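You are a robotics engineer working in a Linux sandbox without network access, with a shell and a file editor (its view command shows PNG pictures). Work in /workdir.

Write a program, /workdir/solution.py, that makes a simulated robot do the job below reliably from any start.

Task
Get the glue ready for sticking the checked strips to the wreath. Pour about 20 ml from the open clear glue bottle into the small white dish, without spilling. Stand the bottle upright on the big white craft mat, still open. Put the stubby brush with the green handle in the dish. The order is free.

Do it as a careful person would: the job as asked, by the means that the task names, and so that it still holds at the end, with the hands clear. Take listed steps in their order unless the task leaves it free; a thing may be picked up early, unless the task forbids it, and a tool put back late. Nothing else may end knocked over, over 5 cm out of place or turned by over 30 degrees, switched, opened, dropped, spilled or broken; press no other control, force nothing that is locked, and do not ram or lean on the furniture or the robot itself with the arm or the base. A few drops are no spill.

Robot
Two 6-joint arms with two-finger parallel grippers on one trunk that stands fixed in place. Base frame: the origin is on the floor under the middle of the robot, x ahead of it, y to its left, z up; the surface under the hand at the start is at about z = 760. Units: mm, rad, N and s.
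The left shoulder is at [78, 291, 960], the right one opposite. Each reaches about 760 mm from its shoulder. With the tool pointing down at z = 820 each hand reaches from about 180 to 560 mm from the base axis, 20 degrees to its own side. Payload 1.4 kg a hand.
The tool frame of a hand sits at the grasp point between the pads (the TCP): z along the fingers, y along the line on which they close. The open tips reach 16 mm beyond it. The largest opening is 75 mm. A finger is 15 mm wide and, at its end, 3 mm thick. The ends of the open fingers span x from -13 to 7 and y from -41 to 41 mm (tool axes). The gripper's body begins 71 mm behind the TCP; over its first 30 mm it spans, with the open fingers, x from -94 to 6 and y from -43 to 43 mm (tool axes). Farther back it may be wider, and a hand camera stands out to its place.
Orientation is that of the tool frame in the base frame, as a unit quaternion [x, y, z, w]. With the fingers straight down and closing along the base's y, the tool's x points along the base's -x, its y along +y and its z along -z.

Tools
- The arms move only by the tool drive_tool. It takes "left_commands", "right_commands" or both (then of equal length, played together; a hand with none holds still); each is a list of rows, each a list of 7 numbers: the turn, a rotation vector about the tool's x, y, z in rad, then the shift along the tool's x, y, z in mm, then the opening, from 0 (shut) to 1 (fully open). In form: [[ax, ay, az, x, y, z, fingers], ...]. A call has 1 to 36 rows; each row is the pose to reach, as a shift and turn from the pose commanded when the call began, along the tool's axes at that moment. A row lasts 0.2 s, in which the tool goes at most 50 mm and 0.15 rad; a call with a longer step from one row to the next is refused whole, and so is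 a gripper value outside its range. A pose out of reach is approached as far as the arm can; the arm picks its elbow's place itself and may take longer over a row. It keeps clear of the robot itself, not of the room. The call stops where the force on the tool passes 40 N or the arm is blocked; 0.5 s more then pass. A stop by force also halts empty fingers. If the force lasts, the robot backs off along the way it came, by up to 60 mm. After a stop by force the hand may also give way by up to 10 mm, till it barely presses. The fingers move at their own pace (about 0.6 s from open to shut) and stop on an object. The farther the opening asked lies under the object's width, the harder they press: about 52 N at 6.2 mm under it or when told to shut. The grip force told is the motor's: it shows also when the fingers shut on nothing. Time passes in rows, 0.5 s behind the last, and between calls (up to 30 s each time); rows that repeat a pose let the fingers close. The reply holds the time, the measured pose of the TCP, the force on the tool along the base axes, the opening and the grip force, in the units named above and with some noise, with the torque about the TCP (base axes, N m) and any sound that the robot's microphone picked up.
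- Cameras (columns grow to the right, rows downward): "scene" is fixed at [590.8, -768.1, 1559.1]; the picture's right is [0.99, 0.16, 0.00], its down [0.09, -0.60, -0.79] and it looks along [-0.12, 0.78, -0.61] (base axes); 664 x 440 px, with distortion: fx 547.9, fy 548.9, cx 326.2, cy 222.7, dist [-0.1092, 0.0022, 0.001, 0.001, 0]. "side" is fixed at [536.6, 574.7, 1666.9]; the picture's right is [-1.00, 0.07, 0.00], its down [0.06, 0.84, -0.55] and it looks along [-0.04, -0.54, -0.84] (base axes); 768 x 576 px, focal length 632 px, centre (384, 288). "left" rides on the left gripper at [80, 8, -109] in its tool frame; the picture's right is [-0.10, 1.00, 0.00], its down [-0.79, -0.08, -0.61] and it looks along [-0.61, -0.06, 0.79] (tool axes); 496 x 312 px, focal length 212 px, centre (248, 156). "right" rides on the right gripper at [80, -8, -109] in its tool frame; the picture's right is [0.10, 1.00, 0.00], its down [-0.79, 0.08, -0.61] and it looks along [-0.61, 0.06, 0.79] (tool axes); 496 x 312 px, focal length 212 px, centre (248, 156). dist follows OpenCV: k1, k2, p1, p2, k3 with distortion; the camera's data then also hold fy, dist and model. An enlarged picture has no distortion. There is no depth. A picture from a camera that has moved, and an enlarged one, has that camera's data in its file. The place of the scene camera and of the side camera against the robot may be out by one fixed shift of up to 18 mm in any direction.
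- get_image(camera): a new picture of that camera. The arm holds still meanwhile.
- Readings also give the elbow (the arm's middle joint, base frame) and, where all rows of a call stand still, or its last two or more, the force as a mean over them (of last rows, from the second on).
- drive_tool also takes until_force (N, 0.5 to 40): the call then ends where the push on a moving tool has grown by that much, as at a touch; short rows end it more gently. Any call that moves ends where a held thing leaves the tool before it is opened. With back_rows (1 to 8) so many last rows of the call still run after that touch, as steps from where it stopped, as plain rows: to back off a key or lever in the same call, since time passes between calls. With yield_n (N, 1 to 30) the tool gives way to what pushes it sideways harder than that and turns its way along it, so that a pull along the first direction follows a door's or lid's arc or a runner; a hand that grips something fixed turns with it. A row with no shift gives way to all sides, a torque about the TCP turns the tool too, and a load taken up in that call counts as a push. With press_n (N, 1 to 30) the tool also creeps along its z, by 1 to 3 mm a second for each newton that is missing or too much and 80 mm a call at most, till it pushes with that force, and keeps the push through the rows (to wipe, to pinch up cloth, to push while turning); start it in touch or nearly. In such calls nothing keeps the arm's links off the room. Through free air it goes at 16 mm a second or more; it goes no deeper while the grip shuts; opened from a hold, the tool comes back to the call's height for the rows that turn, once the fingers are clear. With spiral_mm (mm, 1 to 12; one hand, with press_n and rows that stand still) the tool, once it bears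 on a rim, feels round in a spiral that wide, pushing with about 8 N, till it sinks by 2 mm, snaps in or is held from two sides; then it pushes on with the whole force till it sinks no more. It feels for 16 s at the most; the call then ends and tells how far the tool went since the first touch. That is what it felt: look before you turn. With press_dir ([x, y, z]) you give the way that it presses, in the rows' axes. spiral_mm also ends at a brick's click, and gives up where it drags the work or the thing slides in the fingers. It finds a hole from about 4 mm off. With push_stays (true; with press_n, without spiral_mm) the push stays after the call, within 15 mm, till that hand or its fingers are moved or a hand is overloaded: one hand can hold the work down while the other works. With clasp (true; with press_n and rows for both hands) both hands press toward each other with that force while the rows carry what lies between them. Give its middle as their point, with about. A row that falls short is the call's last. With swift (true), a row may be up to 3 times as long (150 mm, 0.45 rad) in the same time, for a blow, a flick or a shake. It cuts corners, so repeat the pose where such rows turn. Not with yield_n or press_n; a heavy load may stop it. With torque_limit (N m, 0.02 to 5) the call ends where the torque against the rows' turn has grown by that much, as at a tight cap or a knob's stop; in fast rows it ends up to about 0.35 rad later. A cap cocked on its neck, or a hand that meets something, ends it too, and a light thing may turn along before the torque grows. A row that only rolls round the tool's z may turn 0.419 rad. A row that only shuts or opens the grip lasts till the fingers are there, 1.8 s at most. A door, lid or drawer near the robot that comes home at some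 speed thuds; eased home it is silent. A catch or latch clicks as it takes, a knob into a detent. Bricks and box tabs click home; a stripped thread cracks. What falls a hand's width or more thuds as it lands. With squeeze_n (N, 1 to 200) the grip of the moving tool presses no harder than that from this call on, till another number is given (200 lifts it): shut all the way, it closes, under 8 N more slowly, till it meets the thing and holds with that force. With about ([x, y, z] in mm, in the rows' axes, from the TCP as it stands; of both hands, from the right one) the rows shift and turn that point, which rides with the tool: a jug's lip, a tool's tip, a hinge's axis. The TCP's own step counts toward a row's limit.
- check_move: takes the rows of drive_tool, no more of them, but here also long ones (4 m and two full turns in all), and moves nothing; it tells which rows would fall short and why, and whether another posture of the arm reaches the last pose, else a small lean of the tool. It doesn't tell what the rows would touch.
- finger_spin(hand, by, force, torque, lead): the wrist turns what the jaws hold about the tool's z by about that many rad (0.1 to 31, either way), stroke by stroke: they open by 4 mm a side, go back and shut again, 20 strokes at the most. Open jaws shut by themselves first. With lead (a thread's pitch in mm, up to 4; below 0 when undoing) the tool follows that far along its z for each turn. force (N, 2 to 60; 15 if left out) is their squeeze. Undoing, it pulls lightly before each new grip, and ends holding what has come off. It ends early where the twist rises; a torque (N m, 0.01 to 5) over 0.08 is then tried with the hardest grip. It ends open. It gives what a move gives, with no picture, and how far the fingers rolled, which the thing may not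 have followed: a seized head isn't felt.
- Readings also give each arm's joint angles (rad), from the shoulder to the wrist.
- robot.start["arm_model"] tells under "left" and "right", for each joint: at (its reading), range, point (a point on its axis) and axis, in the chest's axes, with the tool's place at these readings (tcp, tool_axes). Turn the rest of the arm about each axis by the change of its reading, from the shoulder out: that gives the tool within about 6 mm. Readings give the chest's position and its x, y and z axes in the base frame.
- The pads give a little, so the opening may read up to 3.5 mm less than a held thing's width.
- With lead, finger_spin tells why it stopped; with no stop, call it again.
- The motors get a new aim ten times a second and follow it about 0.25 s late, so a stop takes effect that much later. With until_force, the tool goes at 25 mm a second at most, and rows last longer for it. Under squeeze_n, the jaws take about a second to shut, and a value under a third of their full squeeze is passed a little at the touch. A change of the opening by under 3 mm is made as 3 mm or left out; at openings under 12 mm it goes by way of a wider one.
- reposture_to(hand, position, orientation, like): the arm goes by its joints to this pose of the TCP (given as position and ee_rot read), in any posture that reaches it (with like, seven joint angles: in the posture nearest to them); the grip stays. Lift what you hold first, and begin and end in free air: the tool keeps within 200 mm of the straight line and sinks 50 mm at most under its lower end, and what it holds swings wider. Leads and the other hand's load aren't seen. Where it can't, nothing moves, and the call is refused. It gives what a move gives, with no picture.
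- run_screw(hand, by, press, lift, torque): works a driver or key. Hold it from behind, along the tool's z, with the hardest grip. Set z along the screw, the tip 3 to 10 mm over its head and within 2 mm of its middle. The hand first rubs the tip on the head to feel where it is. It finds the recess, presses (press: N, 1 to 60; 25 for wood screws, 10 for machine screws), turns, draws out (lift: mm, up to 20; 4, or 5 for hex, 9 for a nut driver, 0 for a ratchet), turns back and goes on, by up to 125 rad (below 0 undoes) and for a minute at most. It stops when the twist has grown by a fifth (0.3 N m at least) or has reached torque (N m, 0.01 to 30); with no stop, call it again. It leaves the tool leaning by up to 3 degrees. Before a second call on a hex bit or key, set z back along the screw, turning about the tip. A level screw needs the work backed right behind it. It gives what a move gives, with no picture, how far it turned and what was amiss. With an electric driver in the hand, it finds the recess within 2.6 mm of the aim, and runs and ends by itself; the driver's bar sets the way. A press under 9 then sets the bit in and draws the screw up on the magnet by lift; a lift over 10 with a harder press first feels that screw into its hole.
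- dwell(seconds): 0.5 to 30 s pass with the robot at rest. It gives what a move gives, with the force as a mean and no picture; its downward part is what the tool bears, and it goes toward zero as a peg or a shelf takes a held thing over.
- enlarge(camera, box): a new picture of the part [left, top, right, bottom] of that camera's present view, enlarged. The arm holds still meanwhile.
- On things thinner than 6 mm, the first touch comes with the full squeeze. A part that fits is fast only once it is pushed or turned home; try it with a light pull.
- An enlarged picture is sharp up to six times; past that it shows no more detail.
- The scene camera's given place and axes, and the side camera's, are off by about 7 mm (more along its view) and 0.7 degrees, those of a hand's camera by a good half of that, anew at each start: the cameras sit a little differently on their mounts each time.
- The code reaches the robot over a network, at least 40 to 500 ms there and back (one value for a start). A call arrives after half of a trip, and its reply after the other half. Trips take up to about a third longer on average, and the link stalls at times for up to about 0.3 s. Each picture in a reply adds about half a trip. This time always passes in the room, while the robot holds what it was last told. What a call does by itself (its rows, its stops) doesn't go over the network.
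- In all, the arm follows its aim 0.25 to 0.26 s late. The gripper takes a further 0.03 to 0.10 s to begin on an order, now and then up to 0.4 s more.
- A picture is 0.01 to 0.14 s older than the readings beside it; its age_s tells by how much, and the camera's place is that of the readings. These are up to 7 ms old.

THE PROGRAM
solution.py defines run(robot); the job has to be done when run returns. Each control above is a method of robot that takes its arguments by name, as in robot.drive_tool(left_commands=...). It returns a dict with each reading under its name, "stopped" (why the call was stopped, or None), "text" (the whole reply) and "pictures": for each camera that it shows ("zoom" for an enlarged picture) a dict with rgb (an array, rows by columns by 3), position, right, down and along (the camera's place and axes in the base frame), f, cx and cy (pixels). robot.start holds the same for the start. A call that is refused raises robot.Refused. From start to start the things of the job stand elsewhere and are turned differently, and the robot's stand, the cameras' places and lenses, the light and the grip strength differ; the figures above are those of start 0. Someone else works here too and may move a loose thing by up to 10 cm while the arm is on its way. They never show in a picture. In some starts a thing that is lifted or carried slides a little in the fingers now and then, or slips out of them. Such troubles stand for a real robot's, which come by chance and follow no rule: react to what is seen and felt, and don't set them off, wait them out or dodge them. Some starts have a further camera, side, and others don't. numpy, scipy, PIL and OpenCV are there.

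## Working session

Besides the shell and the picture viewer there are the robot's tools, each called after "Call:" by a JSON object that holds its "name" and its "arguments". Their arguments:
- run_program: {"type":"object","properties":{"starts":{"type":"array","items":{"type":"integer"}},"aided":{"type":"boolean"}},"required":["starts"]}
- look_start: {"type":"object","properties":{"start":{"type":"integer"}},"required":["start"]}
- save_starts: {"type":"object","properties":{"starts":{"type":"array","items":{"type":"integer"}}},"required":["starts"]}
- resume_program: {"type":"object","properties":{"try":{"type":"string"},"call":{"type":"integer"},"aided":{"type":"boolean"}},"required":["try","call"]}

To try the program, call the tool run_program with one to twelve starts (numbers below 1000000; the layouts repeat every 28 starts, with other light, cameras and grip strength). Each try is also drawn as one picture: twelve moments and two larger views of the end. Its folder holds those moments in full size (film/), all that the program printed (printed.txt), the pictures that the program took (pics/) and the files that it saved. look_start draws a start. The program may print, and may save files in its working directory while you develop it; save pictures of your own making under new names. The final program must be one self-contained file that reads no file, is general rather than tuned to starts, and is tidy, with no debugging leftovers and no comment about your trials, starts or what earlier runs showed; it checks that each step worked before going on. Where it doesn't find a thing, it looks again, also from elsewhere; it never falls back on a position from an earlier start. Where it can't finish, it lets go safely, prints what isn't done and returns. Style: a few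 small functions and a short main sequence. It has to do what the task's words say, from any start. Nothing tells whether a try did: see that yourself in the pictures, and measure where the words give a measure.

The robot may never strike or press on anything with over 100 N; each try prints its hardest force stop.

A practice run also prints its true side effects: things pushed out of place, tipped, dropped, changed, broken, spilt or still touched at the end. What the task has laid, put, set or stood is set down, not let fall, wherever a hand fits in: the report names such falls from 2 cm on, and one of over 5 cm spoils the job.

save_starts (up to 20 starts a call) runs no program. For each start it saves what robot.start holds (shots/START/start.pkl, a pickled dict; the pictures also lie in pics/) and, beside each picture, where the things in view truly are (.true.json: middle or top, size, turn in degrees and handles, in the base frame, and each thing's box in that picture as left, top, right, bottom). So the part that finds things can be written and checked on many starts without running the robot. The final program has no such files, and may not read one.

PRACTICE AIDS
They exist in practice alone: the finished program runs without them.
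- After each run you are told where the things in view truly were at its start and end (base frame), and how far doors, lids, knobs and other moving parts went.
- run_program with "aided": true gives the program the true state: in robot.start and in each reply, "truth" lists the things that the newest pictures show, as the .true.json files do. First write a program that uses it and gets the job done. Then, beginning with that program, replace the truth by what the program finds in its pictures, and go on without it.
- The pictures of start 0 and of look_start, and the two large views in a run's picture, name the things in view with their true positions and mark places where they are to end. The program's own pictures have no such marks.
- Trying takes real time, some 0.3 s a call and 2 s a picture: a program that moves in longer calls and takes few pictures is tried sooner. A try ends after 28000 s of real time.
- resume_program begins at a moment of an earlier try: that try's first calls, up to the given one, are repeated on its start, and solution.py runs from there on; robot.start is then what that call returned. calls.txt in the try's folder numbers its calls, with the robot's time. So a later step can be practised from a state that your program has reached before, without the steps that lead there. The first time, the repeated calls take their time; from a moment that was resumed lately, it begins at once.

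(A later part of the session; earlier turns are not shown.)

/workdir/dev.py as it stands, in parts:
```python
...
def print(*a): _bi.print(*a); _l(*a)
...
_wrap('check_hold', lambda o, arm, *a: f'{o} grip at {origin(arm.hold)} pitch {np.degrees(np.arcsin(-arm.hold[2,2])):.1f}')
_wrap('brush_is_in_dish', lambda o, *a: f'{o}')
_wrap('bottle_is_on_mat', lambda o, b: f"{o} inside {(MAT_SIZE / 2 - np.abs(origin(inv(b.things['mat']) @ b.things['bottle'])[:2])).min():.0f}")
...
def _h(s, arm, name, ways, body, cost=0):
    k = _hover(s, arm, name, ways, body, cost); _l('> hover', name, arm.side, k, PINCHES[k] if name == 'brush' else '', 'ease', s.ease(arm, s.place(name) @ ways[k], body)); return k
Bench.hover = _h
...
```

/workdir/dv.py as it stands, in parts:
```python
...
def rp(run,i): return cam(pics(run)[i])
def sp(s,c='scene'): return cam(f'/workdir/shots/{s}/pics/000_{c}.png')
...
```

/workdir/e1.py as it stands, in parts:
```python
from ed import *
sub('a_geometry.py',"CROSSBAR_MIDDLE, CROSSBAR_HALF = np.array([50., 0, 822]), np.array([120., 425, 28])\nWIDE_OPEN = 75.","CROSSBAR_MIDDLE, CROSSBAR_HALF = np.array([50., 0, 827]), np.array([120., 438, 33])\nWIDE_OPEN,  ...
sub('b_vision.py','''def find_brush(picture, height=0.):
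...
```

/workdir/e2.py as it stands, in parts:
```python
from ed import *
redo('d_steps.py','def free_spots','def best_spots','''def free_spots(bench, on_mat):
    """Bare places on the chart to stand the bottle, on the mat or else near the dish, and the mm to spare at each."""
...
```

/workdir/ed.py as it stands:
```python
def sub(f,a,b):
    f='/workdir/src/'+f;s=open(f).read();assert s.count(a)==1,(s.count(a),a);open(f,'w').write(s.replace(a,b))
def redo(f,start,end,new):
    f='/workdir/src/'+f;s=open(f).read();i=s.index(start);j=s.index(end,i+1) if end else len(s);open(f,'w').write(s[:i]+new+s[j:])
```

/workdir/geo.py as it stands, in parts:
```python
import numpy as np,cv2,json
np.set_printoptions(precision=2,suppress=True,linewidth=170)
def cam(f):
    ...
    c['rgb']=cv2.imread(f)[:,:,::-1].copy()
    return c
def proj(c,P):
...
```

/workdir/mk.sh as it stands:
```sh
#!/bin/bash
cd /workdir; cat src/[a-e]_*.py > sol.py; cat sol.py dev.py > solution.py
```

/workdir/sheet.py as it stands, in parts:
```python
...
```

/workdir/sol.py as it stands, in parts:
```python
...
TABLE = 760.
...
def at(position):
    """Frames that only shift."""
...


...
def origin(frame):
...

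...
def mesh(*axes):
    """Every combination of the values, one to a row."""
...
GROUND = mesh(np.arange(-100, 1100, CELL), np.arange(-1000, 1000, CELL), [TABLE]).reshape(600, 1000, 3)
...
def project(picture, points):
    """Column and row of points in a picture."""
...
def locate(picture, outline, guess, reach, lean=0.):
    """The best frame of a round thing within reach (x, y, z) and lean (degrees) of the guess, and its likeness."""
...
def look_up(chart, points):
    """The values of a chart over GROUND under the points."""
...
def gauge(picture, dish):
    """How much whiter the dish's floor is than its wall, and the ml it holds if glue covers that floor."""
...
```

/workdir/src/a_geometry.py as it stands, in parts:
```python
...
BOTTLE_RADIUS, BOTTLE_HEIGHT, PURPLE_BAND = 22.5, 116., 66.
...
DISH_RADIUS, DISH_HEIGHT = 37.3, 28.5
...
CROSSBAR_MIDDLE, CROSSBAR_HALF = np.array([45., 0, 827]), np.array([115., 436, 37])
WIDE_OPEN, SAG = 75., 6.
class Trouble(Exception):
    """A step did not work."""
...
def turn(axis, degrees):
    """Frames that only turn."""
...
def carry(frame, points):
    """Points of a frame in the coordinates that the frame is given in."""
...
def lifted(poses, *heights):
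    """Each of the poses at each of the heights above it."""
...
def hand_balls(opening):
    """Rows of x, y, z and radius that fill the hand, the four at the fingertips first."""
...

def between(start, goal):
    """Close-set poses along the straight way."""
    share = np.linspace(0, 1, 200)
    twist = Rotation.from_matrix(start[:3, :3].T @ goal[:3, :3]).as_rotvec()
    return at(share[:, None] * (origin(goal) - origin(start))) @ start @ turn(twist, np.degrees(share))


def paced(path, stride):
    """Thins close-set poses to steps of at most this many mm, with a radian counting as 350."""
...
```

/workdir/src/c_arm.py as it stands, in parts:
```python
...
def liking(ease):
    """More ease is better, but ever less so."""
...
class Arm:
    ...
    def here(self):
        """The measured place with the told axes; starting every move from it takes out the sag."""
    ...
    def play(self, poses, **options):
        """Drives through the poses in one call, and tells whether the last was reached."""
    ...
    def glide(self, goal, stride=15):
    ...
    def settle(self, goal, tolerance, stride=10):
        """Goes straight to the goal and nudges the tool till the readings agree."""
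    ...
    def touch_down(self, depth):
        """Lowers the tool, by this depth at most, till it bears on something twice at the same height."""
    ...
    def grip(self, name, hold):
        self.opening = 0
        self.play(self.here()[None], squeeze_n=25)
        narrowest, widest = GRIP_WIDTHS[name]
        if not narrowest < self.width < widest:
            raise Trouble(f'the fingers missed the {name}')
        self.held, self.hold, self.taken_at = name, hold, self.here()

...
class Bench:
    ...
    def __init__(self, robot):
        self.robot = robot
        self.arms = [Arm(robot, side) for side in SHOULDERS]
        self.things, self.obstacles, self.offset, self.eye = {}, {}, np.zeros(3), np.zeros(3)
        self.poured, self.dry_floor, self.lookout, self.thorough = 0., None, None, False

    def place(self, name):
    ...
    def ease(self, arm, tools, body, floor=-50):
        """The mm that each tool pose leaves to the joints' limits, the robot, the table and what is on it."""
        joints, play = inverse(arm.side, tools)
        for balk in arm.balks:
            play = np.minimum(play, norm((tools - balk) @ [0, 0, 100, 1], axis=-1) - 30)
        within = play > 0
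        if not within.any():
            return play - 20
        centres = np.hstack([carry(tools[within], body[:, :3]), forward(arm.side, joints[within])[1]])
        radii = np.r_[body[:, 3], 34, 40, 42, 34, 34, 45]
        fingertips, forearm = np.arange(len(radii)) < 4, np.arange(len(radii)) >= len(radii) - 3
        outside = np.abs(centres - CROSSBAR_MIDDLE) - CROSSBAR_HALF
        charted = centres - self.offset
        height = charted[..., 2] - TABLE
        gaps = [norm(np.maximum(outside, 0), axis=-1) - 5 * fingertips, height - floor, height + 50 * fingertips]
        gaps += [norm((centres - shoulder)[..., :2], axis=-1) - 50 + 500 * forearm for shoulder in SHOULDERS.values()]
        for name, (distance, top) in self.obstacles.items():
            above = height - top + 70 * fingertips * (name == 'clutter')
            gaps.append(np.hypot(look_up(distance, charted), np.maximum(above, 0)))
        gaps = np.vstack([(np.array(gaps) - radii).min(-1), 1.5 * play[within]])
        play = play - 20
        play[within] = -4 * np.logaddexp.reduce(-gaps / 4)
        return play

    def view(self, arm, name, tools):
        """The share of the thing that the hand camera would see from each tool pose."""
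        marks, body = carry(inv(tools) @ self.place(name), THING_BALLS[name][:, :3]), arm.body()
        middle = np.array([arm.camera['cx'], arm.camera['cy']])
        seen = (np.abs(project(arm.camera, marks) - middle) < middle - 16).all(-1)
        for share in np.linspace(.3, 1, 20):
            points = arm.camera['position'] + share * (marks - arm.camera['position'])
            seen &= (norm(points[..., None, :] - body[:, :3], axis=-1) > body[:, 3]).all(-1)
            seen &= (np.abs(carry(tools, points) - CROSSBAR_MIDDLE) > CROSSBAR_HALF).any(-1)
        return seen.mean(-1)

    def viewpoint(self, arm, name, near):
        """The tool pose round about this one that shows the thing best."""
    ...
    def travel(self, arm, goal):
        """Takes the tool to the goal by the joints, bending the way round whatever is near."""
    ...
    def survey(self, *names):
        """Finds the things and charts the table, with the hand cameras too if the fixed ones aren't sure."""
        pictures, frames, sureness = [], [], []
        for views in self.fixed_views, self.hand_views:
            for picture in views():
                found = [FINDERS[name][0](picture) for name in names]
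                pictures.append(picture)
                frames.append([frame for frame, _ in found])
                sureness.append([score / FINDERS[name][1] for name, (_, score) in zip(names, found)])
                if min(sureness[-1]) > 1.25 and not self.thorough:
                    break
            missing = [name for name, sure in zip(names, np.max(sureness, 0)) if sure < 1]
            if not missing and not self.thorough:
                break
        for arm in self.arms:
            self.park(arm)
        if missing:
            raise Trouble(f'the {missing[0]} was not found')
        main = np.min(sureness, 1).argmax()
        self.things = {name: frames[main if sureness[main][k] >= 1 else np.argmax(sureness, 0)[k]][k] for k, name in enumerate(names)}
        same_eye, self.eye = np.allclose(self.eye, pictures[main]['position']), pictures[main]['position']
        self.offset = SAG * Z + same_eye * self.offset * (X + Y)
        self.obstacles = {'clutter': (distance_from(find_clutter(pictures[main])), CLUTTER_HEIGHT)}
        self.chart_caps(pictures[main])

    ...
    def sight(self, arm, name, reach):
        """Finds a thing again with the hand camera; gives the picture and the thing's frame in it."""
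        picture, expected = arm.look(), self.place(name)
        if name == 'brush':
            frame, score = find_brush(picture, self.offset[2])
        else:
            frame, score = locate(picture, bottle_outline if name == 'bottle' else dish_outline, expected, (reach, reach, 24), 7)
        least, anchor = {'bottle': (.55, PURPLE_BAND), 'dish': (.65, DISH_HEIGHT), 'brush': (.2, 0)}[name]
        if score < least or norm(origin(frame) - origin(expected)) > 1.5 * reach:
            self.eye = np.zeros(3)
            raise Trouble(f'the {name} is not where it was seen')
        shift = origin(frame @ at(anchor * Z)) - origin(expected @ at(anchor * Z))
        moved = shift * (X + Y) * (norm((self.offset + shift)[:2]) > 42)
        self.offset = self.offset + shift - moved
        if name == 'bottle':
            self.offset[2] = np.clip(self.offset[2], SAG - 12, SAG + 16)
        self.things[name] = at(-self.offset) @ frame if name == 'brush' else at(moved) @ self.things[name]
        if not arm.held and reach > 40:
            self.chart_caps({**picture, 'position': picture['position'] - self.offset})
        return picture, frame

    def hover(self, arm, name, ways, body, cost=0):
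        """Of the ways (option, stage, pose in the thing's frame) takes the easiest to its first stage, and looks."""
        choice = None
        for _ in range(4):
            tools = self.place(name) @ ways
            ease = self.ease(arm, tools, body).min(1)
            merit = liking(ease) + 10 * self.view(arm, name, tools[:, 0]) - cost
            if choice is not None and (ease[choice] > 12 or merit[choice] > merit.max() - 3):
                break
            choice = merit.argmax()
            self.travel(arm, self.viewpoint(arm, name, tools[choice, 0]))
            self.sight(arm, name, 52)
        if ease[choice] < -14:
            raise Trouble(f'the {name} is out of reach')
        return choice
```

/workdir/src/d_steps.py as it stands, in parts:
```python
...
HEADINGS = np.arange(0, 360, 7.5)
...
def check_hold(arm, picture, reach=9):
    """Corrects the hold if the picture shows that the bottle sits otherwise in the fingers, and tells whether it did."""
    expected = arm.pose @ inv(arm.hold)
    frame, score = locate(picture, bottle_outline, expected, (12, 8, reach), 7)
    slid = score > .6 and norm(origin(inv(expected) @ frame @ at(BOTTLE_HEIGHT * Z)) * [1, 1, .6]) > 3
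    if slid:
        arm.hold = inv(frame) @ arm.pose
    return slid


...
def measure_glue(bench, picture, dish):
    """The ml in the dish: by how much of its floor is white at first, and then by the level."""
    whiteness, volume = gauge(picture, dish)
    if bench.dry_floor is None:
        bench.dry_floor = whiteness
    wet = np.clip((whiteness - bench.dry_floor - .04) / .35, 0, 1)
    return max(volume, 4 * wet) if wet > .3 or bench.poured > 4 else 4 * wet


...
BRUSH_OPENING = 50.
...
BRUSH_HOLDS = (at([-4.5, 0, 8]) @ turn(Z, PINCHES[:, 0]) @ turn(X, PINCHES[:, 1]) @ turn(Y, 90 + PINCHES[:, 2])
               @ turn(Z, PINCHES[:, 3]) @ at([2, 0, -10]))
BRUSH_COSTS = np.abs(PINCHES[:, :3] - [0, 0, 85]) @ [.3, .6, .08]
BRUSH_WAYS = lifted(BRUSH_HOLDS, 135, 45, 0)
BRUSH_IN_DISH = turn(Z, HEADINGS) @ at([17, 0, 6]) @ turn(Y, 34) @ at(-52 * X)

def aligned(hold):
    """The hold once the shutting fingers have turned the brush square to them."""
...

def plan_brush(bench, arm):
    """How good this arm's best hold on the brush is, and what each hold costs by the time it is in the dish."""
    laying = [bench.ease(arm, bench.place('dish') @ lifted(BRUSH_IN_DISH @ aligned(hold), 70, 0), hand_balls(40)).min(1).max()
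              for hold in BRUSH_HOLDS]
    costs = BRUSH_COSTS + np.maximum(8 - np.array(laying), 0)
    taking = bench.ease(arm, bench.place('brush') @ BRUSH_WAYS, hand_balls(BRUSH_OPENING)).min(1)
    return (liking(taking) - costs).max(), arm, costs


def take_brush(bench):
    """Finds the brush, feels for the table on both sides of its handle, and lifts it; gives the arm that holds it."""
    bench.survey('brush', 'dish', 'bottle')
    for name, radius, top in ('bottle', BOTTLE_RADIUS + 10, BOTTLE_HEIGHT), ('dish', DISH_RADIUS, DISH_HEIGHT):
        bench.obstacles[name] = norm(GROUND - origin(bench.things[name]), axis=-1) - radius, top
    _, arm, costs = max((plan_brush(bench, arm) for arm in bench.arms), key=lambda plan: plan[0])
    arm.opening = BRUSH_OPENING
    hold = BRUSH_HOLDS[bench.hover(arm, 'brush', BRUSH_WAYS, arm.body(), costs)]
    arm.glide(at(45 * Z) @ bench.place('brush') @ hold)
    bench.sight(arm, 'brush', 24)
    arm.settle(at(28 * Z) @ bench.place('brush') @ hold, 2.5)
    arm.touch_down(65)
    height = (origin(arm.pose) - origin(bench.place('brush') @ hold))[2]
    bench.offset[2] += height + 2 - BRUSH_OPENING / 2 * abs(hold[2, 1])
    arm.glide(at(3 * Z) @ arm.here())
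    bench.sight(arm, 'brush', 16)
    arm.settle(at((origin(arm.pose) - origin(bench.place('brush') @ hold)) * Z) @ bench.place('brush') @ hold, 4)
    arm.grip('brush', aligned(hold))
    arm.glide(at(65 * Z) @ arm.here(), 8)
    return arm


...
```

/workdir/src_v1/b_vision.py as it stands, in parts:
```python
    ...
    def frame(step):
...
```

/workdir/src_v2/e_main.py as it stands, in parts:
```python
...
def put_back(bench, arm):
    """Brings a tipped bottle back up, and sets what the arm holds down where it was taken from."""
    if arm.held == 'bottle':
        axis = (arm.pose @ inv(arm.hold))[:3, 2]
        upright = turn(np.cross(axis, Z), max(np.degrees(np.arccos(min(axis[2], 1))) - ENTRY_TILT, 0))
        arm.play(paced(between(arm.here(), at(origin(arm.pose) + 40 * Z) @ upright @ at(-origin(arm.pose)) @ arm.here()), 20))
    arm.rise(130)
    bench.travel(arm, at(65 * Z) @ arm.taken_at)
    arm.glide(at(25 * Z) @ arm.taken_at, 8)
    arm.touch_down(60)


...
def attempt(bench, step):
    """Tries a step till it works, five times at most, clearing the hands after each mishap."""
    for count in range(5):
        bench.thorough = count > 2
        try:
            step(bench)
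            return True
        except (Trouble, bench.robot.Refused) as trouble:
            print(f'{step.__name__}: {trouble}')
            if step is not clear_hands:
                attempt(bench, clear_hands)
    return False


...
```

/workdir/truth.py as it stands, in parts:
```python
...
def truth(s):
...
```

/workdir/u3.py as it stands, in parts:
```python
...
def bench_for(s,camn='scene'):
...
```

View /workdir/v/a.png

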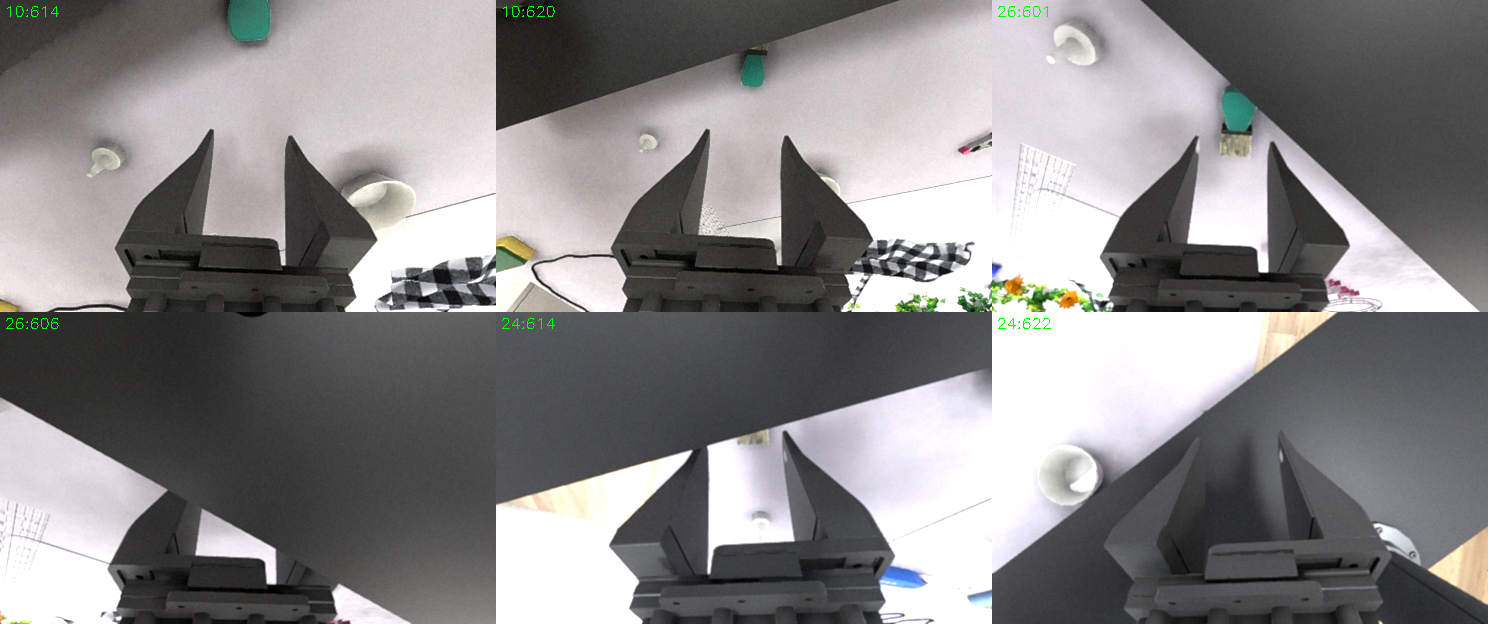

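```bash
cd /workdir && python - <<'E'
from dv import *
def back(p,u,v,z):
    r=p['along']+p['right']*(u-p['cx'])/p['f']+p['down']*(v-p['cy'])/p['f'];return p['position']+r*(z-p['position'][2])/r[2]
for run,c,pts in ('014_start10',620,[(0,129),(410,0)]),('014_start26',601,[(148,0),(488,311)]),('014_start26',606,[(0,86),(340,276)]),('014_start24',614,[(0,191),(495,58)]),('014_start24',622,[(0,254),(341,0)]):
    p=rp(run,c);print(run,c,p['position'].round(),[[back(p,*q,z)[0].round() for q in pts] for z in (800,830,845,860)])
ims=[]
for s in 24,9:
    p=sp(s,'side');im=p['rgb'][...,::-1].copy();T=truth(s);d,_=locate(p,dish_outline,at([*T['glue dish']['centre'][:2],TABLE]),(40,40,0));p['position']=p['position']+np.r_[T['glue dish']['centre'][:2],TABLE]-origin(d)
    im=cv2.convertScaleAbs(cv2.resize(im,None,fx=2,fy=2),alpha=2)
    for x,z,col in (160,860,(0,0,255)),(160,795,(0,255,0)):
        for u in project(p,mesh([x],np.linspace(-430,430,44),[z])): cv2.circle(im,tuple((u*2+.5).round().astype(int).tolist()),1,col,-1)
    ims.append(im[150:950,950:1450])
cv2.imwrite('v/a.png',np.hstack(ims))
E
```

```text
014_start10 620 [ 140. -140. 1046.] [[np.float64(158.0), np.float64(188.0)], [np.float64(156.0), np.float64(182.0)], [np.float64(155.0), np.float64(179.0)], [np.float64(154.0), np.float64(176.0)]]
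014_start26 601 [ 138. -173.  929.] [[np.float64(185.0), np.float64(224.0)], [np.float64(174.0), np.float64(204.0)], [np.float64(169.0), np.float64(194.0)], [np.float64(163.0), np.float64(184.0)]]
014_start26 606 [ 139. -177.  878.] [[np.float64(234.0), np.float64(253.0)], [np.float64(197.0), np.float64(209.0)], [np.float64(179.0), np.float64(187.0)], [np.float64(161.0), np.float64(165.0)]]
014_start24 614 [118.  66. 932.] [[np.float64(196.0), np.float64(209.0)], [np.float64(178.0), np.float64(188.0)], [np.float64(170.0), np.float64(178.0)], [np.float64(161.0), np.float64(168.0)]]
014_start24 622 [ 127.   37. 1060.] [[np.float64(213.0), np.float64(206.0)], [np.float64(203.0), np.float64(197.0)], [np.float64(198.0), np.float64(192.0)], [np.float64(193.0), np.float64(188.0)]]
```

View /workdir/v/a.png

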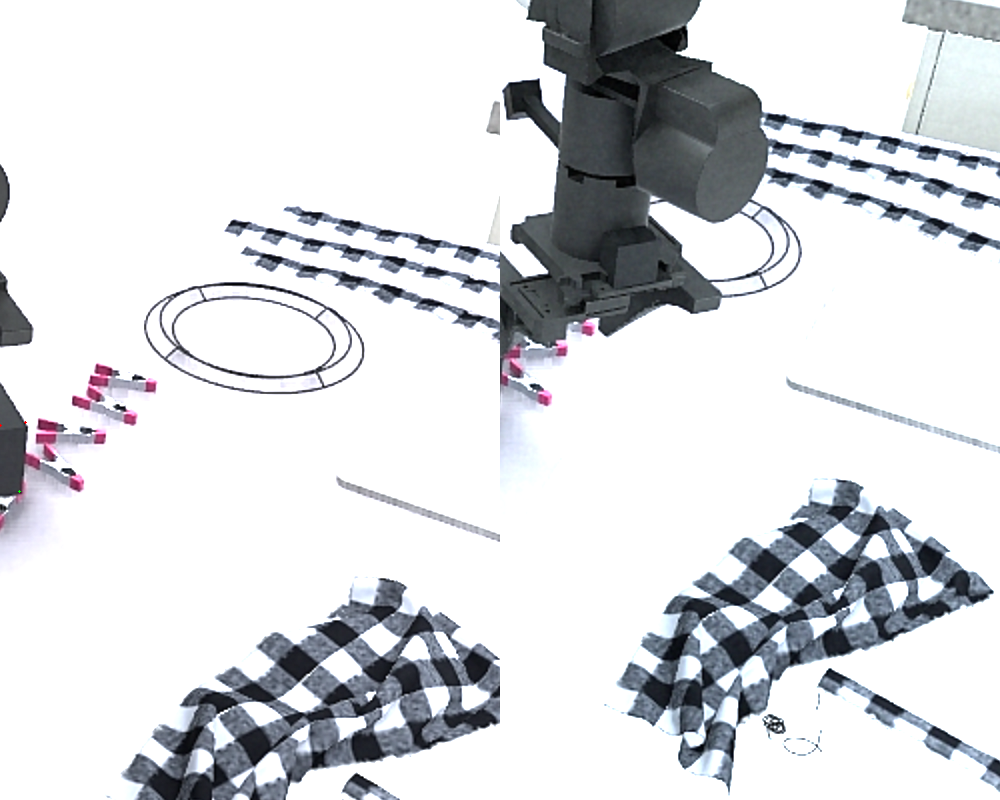

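```bash
cd /workdir && for d in runs/01[34]_*; do echo -n "${d#runs/}: "; grep -B3 -E "^> gauge" $d/log.txt | grep -oE "view [0-9.]+" | cut -c6- | uniq | head -12 | tr '\n' ' '; echo; done; python - <<'E'
from ed import *
sub('d_steps.py',"    slid = score > .6 and norm(origin(inv(expected) @ frame @ at(BOTTLE_HEIGHT * Z)) * [1, 1, .6]) > 3\n",
"    slid = score > .6 and norm((origin(inv(expected) @ frame @ at(BOTTLE_HEIGHT * Z)) - BOTTLE_HEIGHT * Z) * [1, 1, .6]) > 3\n")
sub('c_arm.py',"self.held, self.hold, self.taken_at = name, hold, self.here()","self.held, self.hold, self.taken_at = name, hold, self.here() @ inv(hold)")
sub('e_main.py',"at(65 * Z) @ arm.taken_at)","at(65 * Z) @ arm.taken_at @ arm.hold)")
sub('e_main.py',"at(25 * Z) @ arm.taken_at, 8)","at(28 * Z) @ arm.taken_at @ arm.hold, 8)")
sub('e_main.py','''five times at most, clearing the hands after each mishap."""
    for count in range(5):
        bench.thorough = count > 2
''','''eight times at most, clearing the hands after each mishap."""
    for _ in range(8):
''')
sub('c_arm.py',"self.poured, self.dry_floor, self.lookout, self.thorough = 0., None, None, False","self.poured, self.dry_floor, self.lookout, self.misses = 0., None, None, 0")
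sub('c_arm.py',"        pictures, frames, sureness = [], [], []\n","        pictures, frames, sureness, thorough = [], [], [], self.misses % 3 == 2\n")
sub('c_arm.py',"> 1.25 and not self.thorough","> 1.25 and not thorough")
sub('c_arm.py',"if not missing and not self.thorough","if not missing and not thorough")
sub('c_arm.py',"""        same_eye, self.eye = np.allclose(self.eye, pictures[main]['position']), pictures[main]['position']
        self.offset = SAG * Z + same_eye * self.offset * (X + Y)
""","""        trusted = not self.misses and np.allclose(self.eye, pictures[main]['position'])
        self.offset, self.eye = SAG * Z + trusted * self.offset * (X + Y), pictures[main]['position']
""")
sub('c_arm.py',"            self.eye = np.zeros(3)\n            raise","            self.misses += 1\n            raise")
redo('c_arm.py',"    def hover(",None,'''    def rate(self, arm, name, ways, body):
        """The ease and the merit of each way, given as a row of tool poses in the thing's frame."""
        tools = self.place(name) @ ways
        ease = self.ease(arm, tools, body).min(1)
        return ease, liking(ease) + 20 * self.view(arm, name, tools[:, :3]).mean(1)

    def hover(self, arm, name, ways, body, cost=0):
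        """Takes the best way to its first pose and looks, till the choice stands; gives the way's number."""
        choice = None
        for _ in range(4):
            ease, merit = self.rate(arm, name, ways, body)
            merit -= cost
            if choice is not None and (ease[choice] > 12 or merit[choice] > merit.max() - 3):
                break
            choice = merit.argmax()
            self.travel(arm, self.viewpoint(arm, name, self.place(name) @ ways[choice, 0]))
            self.sight(arm, name, 52)
        self.misses = 0
        if ease[choice] < -14:
            raise Trouble(f'the {name} is out of reach')
        return choice
''')
sub('c_arm.py',"seen &= (np.abs(carry(tools, points) - CROSSBAR_MIDDLE) > CROSSBAR_HALF).any(-1)","seen &= from_crossbar(carry(tools, points)) > 6")
sub('c_arm.py',"        outside = np.abs(centres - CROSSBAR_MIDDLE) - CROSSBAR_HALF\n","")
sub('c_arm.py',"norm(np.maximum(outside, 0), axis=-1) - 5 * fingertips","from_crossbar(centres) - 5 * fingertips")
sub('a_geometry.py',"def between(start","""def from_crossbar(points):
    \"\"\"How far points are from the bar that carries the robot's shoulders.\"\"\"
    return norm(np.maximum(np.abs(points - CROSSBAR_MIDDLE) - CROSSBAR_HALF, 0), axis=-1)


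def between(start""")
sub('d_steps.py',"""    whiteness, volume = gauge(picture, dish)
""","""    whiteness, volume = gauge(picture, dish)
    if not np.isfinite(whiteness + volume):
        raise Trouble("the dish's floor is out of sight")
""")
redo('d_steps.py',"def plan_brush(","    arm.opening = BRUSH_OPENING",'''def survey_brush(bench):
    bench.survey('brush', 'dish', 'bottle')
    for name, radius, top in ('bottle', BOTTLE_RADIUS + 10, BOTTLE_HEIGHT), ('dish', DISH_RADIUS, DISH_HEIGHT):
        bench.obstacles[name] = norm(GROUND - origin(bench.things[name]), axis=-1) - radius, top


def draw_brush_out(bench):
    """Presses on the brush with shut fingertips and draws it away from the crossbar."""
    ends, body = origin(bench.things['brush'] @ DRAWN), hand_balls(0)
    room = [look_up(bench.obstacles[name][0], ends) for name in ('dish', 'bottle', 'caps')]
    costs = DRAW_COSTS - (np.minimum(np.min(room, 0), 65) + np.minimum(from_crossbar(ends + bench.offset + 60 * Z), 110)) / 2
    arm = max(bench.arms, key=lambda arm: (bench.rate(arm, 'brush', DRAW_WAYS, body)[1] - costs).max())
    arm.opening = 0
    way = DRAW_WAYS[bench.hover(arm, 'brush', DRAW_WAYS, body, costs)]
    arm.glide(bench.place('brush') @ way[1])
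    bench.sight(arm, 'brush', 24)
    _, _, pressing, drawn = bench.place('brush') @ way
    arm.settle(at(25 * Z) @ pressing, 3)
    arm.touch_down(60)
    stroke = between(arm.here(), at(origin(drawn) - origin(pressing)) @ arm.here())
    arm.play(paced(stroke, 5), press_n=4, press_dir=(-Z @ arm.aim[:3, :3]).tolist())
    arm.glide(at(40 * Z) @ arm.here())


def plan_brush(bench, arm):
    """How good this arm's best hold on the brush is, and what each hold costs by the time it is in the dish."""
    laying = [bench.ease(arm, bench.place('dish') @ lifted(BRUSH_IN_DISH @ aligned(hold), 70, 0), hand_balls(40)).min(1).max()
              for hold in BRUSH_HOLDS]
    costs = BRUSH_COSTS + np.maximum(8 - np.array(laying), 0)
    return (bench.rate(arm, 'brush', BRUSH_WAYS, hand_balls(BRUSH_OPENING))[1] - costs).max(), arm, costs


def take_brush(bench):
    """Finds the brush, feels for the table on both sides of its handle, and lifts it; gives the arm that holds it."""
    survey_brush(bench)
    if from_crossbar(origin(bench.place('brush')) + 60 * Z) < 65:
        draw_brush_out(bench)
        survey_brush(bench)
    _, arm, costs = max((plan_brush(bench, arm) for arm in bench.arms), key=lambda plan: plan[0])
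''')
sub('d_steps.py',"BRUSH_IN_DISH =","""DRAWS = mesh([0, 14, 28, 42], HEADINGS[::3], [10, 25, 40], [0, 90, 180, 270])
PRESSING = at(np.outer(DRAWS[:, 0], X) + 14 * Z) @ turn(Z, DRAWS[:, 1])
DRAWN = PRESSING @ at(-80 * X)
DRAW_WAYS = (np.stack([PRESSING @ at([-40, 0, 125]), PRESSING @ at([-10, 0, 45]), PRESSING, DRAWN], 1)
             @ (turn(Y, 180 - DRAWS[:, 2]) @ turn(Z, DRAWS[:, 3]) @ at(-16 * Z))[:, None])
DRAW_COSTS = DRAWS @ [.15, 0, .1, 0]
BRUSH_IN_DISH =""")
E
./mk.sh; sed -i "s/^_wrap('brush_is_in_dish'/_wrap('draw_brush_out', lambda o, *a: '')\n&/; s/PINCHES\[k\] if name == 'brush' else ''/(PINCHES if len(ways) == len(PINCHES) else DRAWS)[k] if name == 'brush' else ''/" dev.py; ./mk.sh
cat > u5.py <<'E'
from u3 import *
for s,pos in [(21,None),(4,None),(18,None),(26,None),(13,None),(24,None),(10,(183,-149,159)),(24,(153,41,-28)),(24,(185,41,-90)),(18,(150,-470,0))]:
    b=bench_for(s,'side' if s in(18,27) else 'scene');t=time.time()
    if pos: b.things['brush']=at([pos[0],pos[1],TABLE])@turn(Z,pos[2])@at(-17.8*X)
    b.things['bottle']=at([600,-150,TABLE])
    for name, radius, top in ('bottle', BOTTLE_RADIUS + 10, BOTTLE_HEIGHT), ('dish', DISH_RADIUS, DISH_HEIGHT):
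        b.obstacles[name] = norm(GROUND - origin(b.things[name]), axis=-1) - radius, top
    ends, body = origin(b.things['brush'] @ DRAWN), hand_balls(0)
    room = [look_up(b.obstacles[name][0], ends) for name in ('dish', 'bottle', 'caps')]
    costs = DRAW_COSTS - (np.minimum(np.min(room, 0), 65) + np.minimum(from_crossbar(ends + b.offset + 60 * Z), 110)) / 2
    out=f"{s} {origin(b.things['brush'])[:2].round()} d{from_crossbar(origin(b.place('brush')) + 60 * Z):.0f}"
    for arm in b.arms:
        arm.opening=0;e,m=b.rate(arm,'brush',DRAW_WAYS,body);k=(m-costs).argmax()
        out+=f" | {arm.side[0]} {(m-costs)[k]:.0f} {DRAWS[k].astype(int)} e{e[k]:.0f} v{b.view(arm,'brush',b.place('brush')@DRAW_WAYS[k,:3]).round(1)} to{ends[k,:2].astype(int)} r{np.min(room,0)[k]:.0f}"
    print(out,f'{time.time()-t:.1f}s')
E
python u5.py
```

```text
013_start0: 0.67 0.75 0.67 
013_start18: 
013_start21: 0.75 0.67 
013_start3: 1.00 
013_start4: 0.67 
013_start9: 
014_start10: 0.83 0.75 0.83 0.75 0.83 0.75 0.83 0.75 0.83 0.75 0.83 0.75 
014_start14: 0.83 0.75 0.50 0.75 0.67 0.75 0.67 0.75 0.67 0.75 0.67 0.75 
014_start18: 0.67 0.58 0.67 0.58 0.67 0.58 0.67 0.58 0.67 0.58 0.67 0.58 
014_start21: 0.67 0.50 0.58 0.67 0.58 
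014_start24: 0.67 0.75 0.67 0.75 0.67 0.75 0.67 0.75 0.67 0.75 0.67 
014_start26: 0.83 0.67 0.75 0.58 0.75 0.58 0.67 0.58 0.75 0.58 0.67 0.58 
014_start27: 0.83 0.67 0.83 0.67 0.83 0.67 0.58 0.67 0.75 0.67 0.75 0.58 
014_start9: 0.83 0.75 0.67 0.75 
21 [ 203. -234.] d43 | l 108 [  0 315  40   0] e17 v[1. 1. 1.] to[ 249 -169] r93 | r 124 [  0 247  10 180] e21 v[1. 1. 1.] to[ 281 -252] r74 0.4s
4 [ 204. -130.] d44 | l 121 [  0 292  10 180] e16 v[1. 1. 1.] to[ 279 -103] r145 | r 124 [  0 270  10 180] e21 v[1. 1. 1.] to[ 283 -134] r161 0.5s
18 [ 238. -404.] d78 | l 47 [ 0 45 40 90] e-55 v[1.  1.  0.7] to[ 271 -331] r133 | r 126 [  0  22  10 270] e25 v[1. 1. 1.] to[ 296 -350] r140 0.4s
26 [ 206. -115.] d46 | l 118 [  0 180  10 270] e22 v[1. 1. 1.] to[267 -64] r55 | r 121 [ 14 112  10 180] e20 v[1. 1. 1.] to[ 287 -143] r71 0.4s
13 [228. -46.] d68 | l 123 [  0  45  10 270] e25 v[1.  1.  0.7] to[300 -13] r92 | r 125 [  0 337  10  90] e25 v[1. 1. 1.] to[ 285 -101] r166 0.5s
24 [211.  20.] d51 | l 124 [  0 157  10  90] e22 v[1. 1. 1.] to[274 -29] r85 | r 124 [  0 157  10  90] e23 v[1. 1. 1.] to[274 -29] r85 0.4s
10 [ 200. -155.] d40 | l 110 [ 0 67 40  0] e16 v[1. 1. 1.] to[254 -97] r121 | r 121 [ 0 22 25 90] e18 v[1. 1. 1.] to[ 279 -153] r104 0.4s
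24 [137.  49.] d0 | l 80 [ 42 202  10 180] e5 v[0.3 0.  0. ] to[253  21] r112 | r 80 [ 42 202  10 180] e5 v[0.3 0.  0. ] to[253  21] r112 0.5s
24 [185.  59.] d25 | l 109 [  0 270  25 180] e6 v[1. 1. 1.] to[265  58] r118 | r 109 [  0 247  25  90] e12 v[1.  1.  0.7] to[258  28] r109 0.5s
18 [ 132. -470.] d34 | l -34 [ 42 247  40 180] e-97 v[1.  1.  0.7] to[ 204 -396] r222 | r 119 [ 42 135  10 180] e24 v[1. 1. 1.] to[ 230 -526] r149 0.4s
```

```bash
cd /workdir && ls && wc -l src/*.py sol.py solution.py && ./mk.sh && cat src/e_main.py
```

```text
arm.py
dbg.py
dev.py
dv.py
e1.py
e2.py
ed.py
exp1.py
exp2.py
exp3.py
exp4.py
feat0.py
geo.py
grip_view.py
kin0.py
lg.sh
lib1.py
mk.sh
ov.py
pics
pl.sh
pnp.py
prof.py
runs
see.py
sheet.py
shots
sol.py
solution.py
src
src_v1
src_v2
start0
survey.py
survey2.py
t1.py
t2.py
t3.py
t4.py
t5.py
t6.py
t7.py
t8.py
t9.py
tk.py
truth.py
u1.py
u2.py
u3.py
u4.py
u5.py
v
w1.py
w10.py
w11.py
w12.py
w2.py
w3.py
w4.py
w5.py
w6.py
w7.py
w8.py
w9.py
x1.py
x2.py
x3.py
x4.py
   137 src/a_geometry.py
   231 src/b_vision.py
   275 src/c_arm.py
   305 src/d_steps.py
    44 src/e_main.py
   992 sol.py
  1067 solution.py
  3051 total
# ---------------------------------------------------------------- the job

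def put_back(bench, arm):
    """Brings a tipped bottle back up, and sets what the arm holds down where it was taken from."""
    if arm.held == 'bottle':
        axis = (arm.pose @ inv(arm.hold))[:3, 2]
        upright = turn(np.cross(axis, Z), max(np.degrees(np.arccos(min(axis[2], 1))) - ENTRY_TILT, 0))
        arm.play(paced(between(arm.here(), at(origin(arm.pose) + 40 * Z) @ upright @ at(-origin(arm.pose)) @ arm.here()), 20))
    arm.rise(130)
    bench.travel(arm, at(65 * Z) @ arm.taken_at @ arm.hold)
    arm.glide(at(28 * Z) @ arm.taken_at @ arm.hold, 8)
    arm.touch_down(60)


def clear_hands(bench):
    """Leaves both hands empty, open and parked."""
    for arm in bench.arms:
        if arm.held:
            put_back(bench, arm)
        if not arm.opening:
            arm.open(BRUSH_OPENING if arm.width < GRIP_WIDTHS['bottle'][0] else WIDE_OPEN)
        bench.park(arm)
        arm.opening = WIDE_OPEN


def attempt(bench, step):
    """Tries a step till it works, eight times at most, clearing the hands after each mishap."""
    for _ in range(8):
        try:
            step(bench)
            return True
        except (Trouble, bench.robot.Refused) as trouble:
            print(f'{step.__name__}: {trouble}')
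            if step is not clear_hands:
                attempt(bench, clear_hands)
    return False


def run(robot):
    bench = Bench(robot)
    for step in pour_glue, stand_bottle, put_brush, clear_hands:
        if not attempt(bench, step):
            print('Not done:', step.__name__.replace('_', ' '))
    print(f'The dish holds about {bench.poured:.1f} ml of glue.')
```

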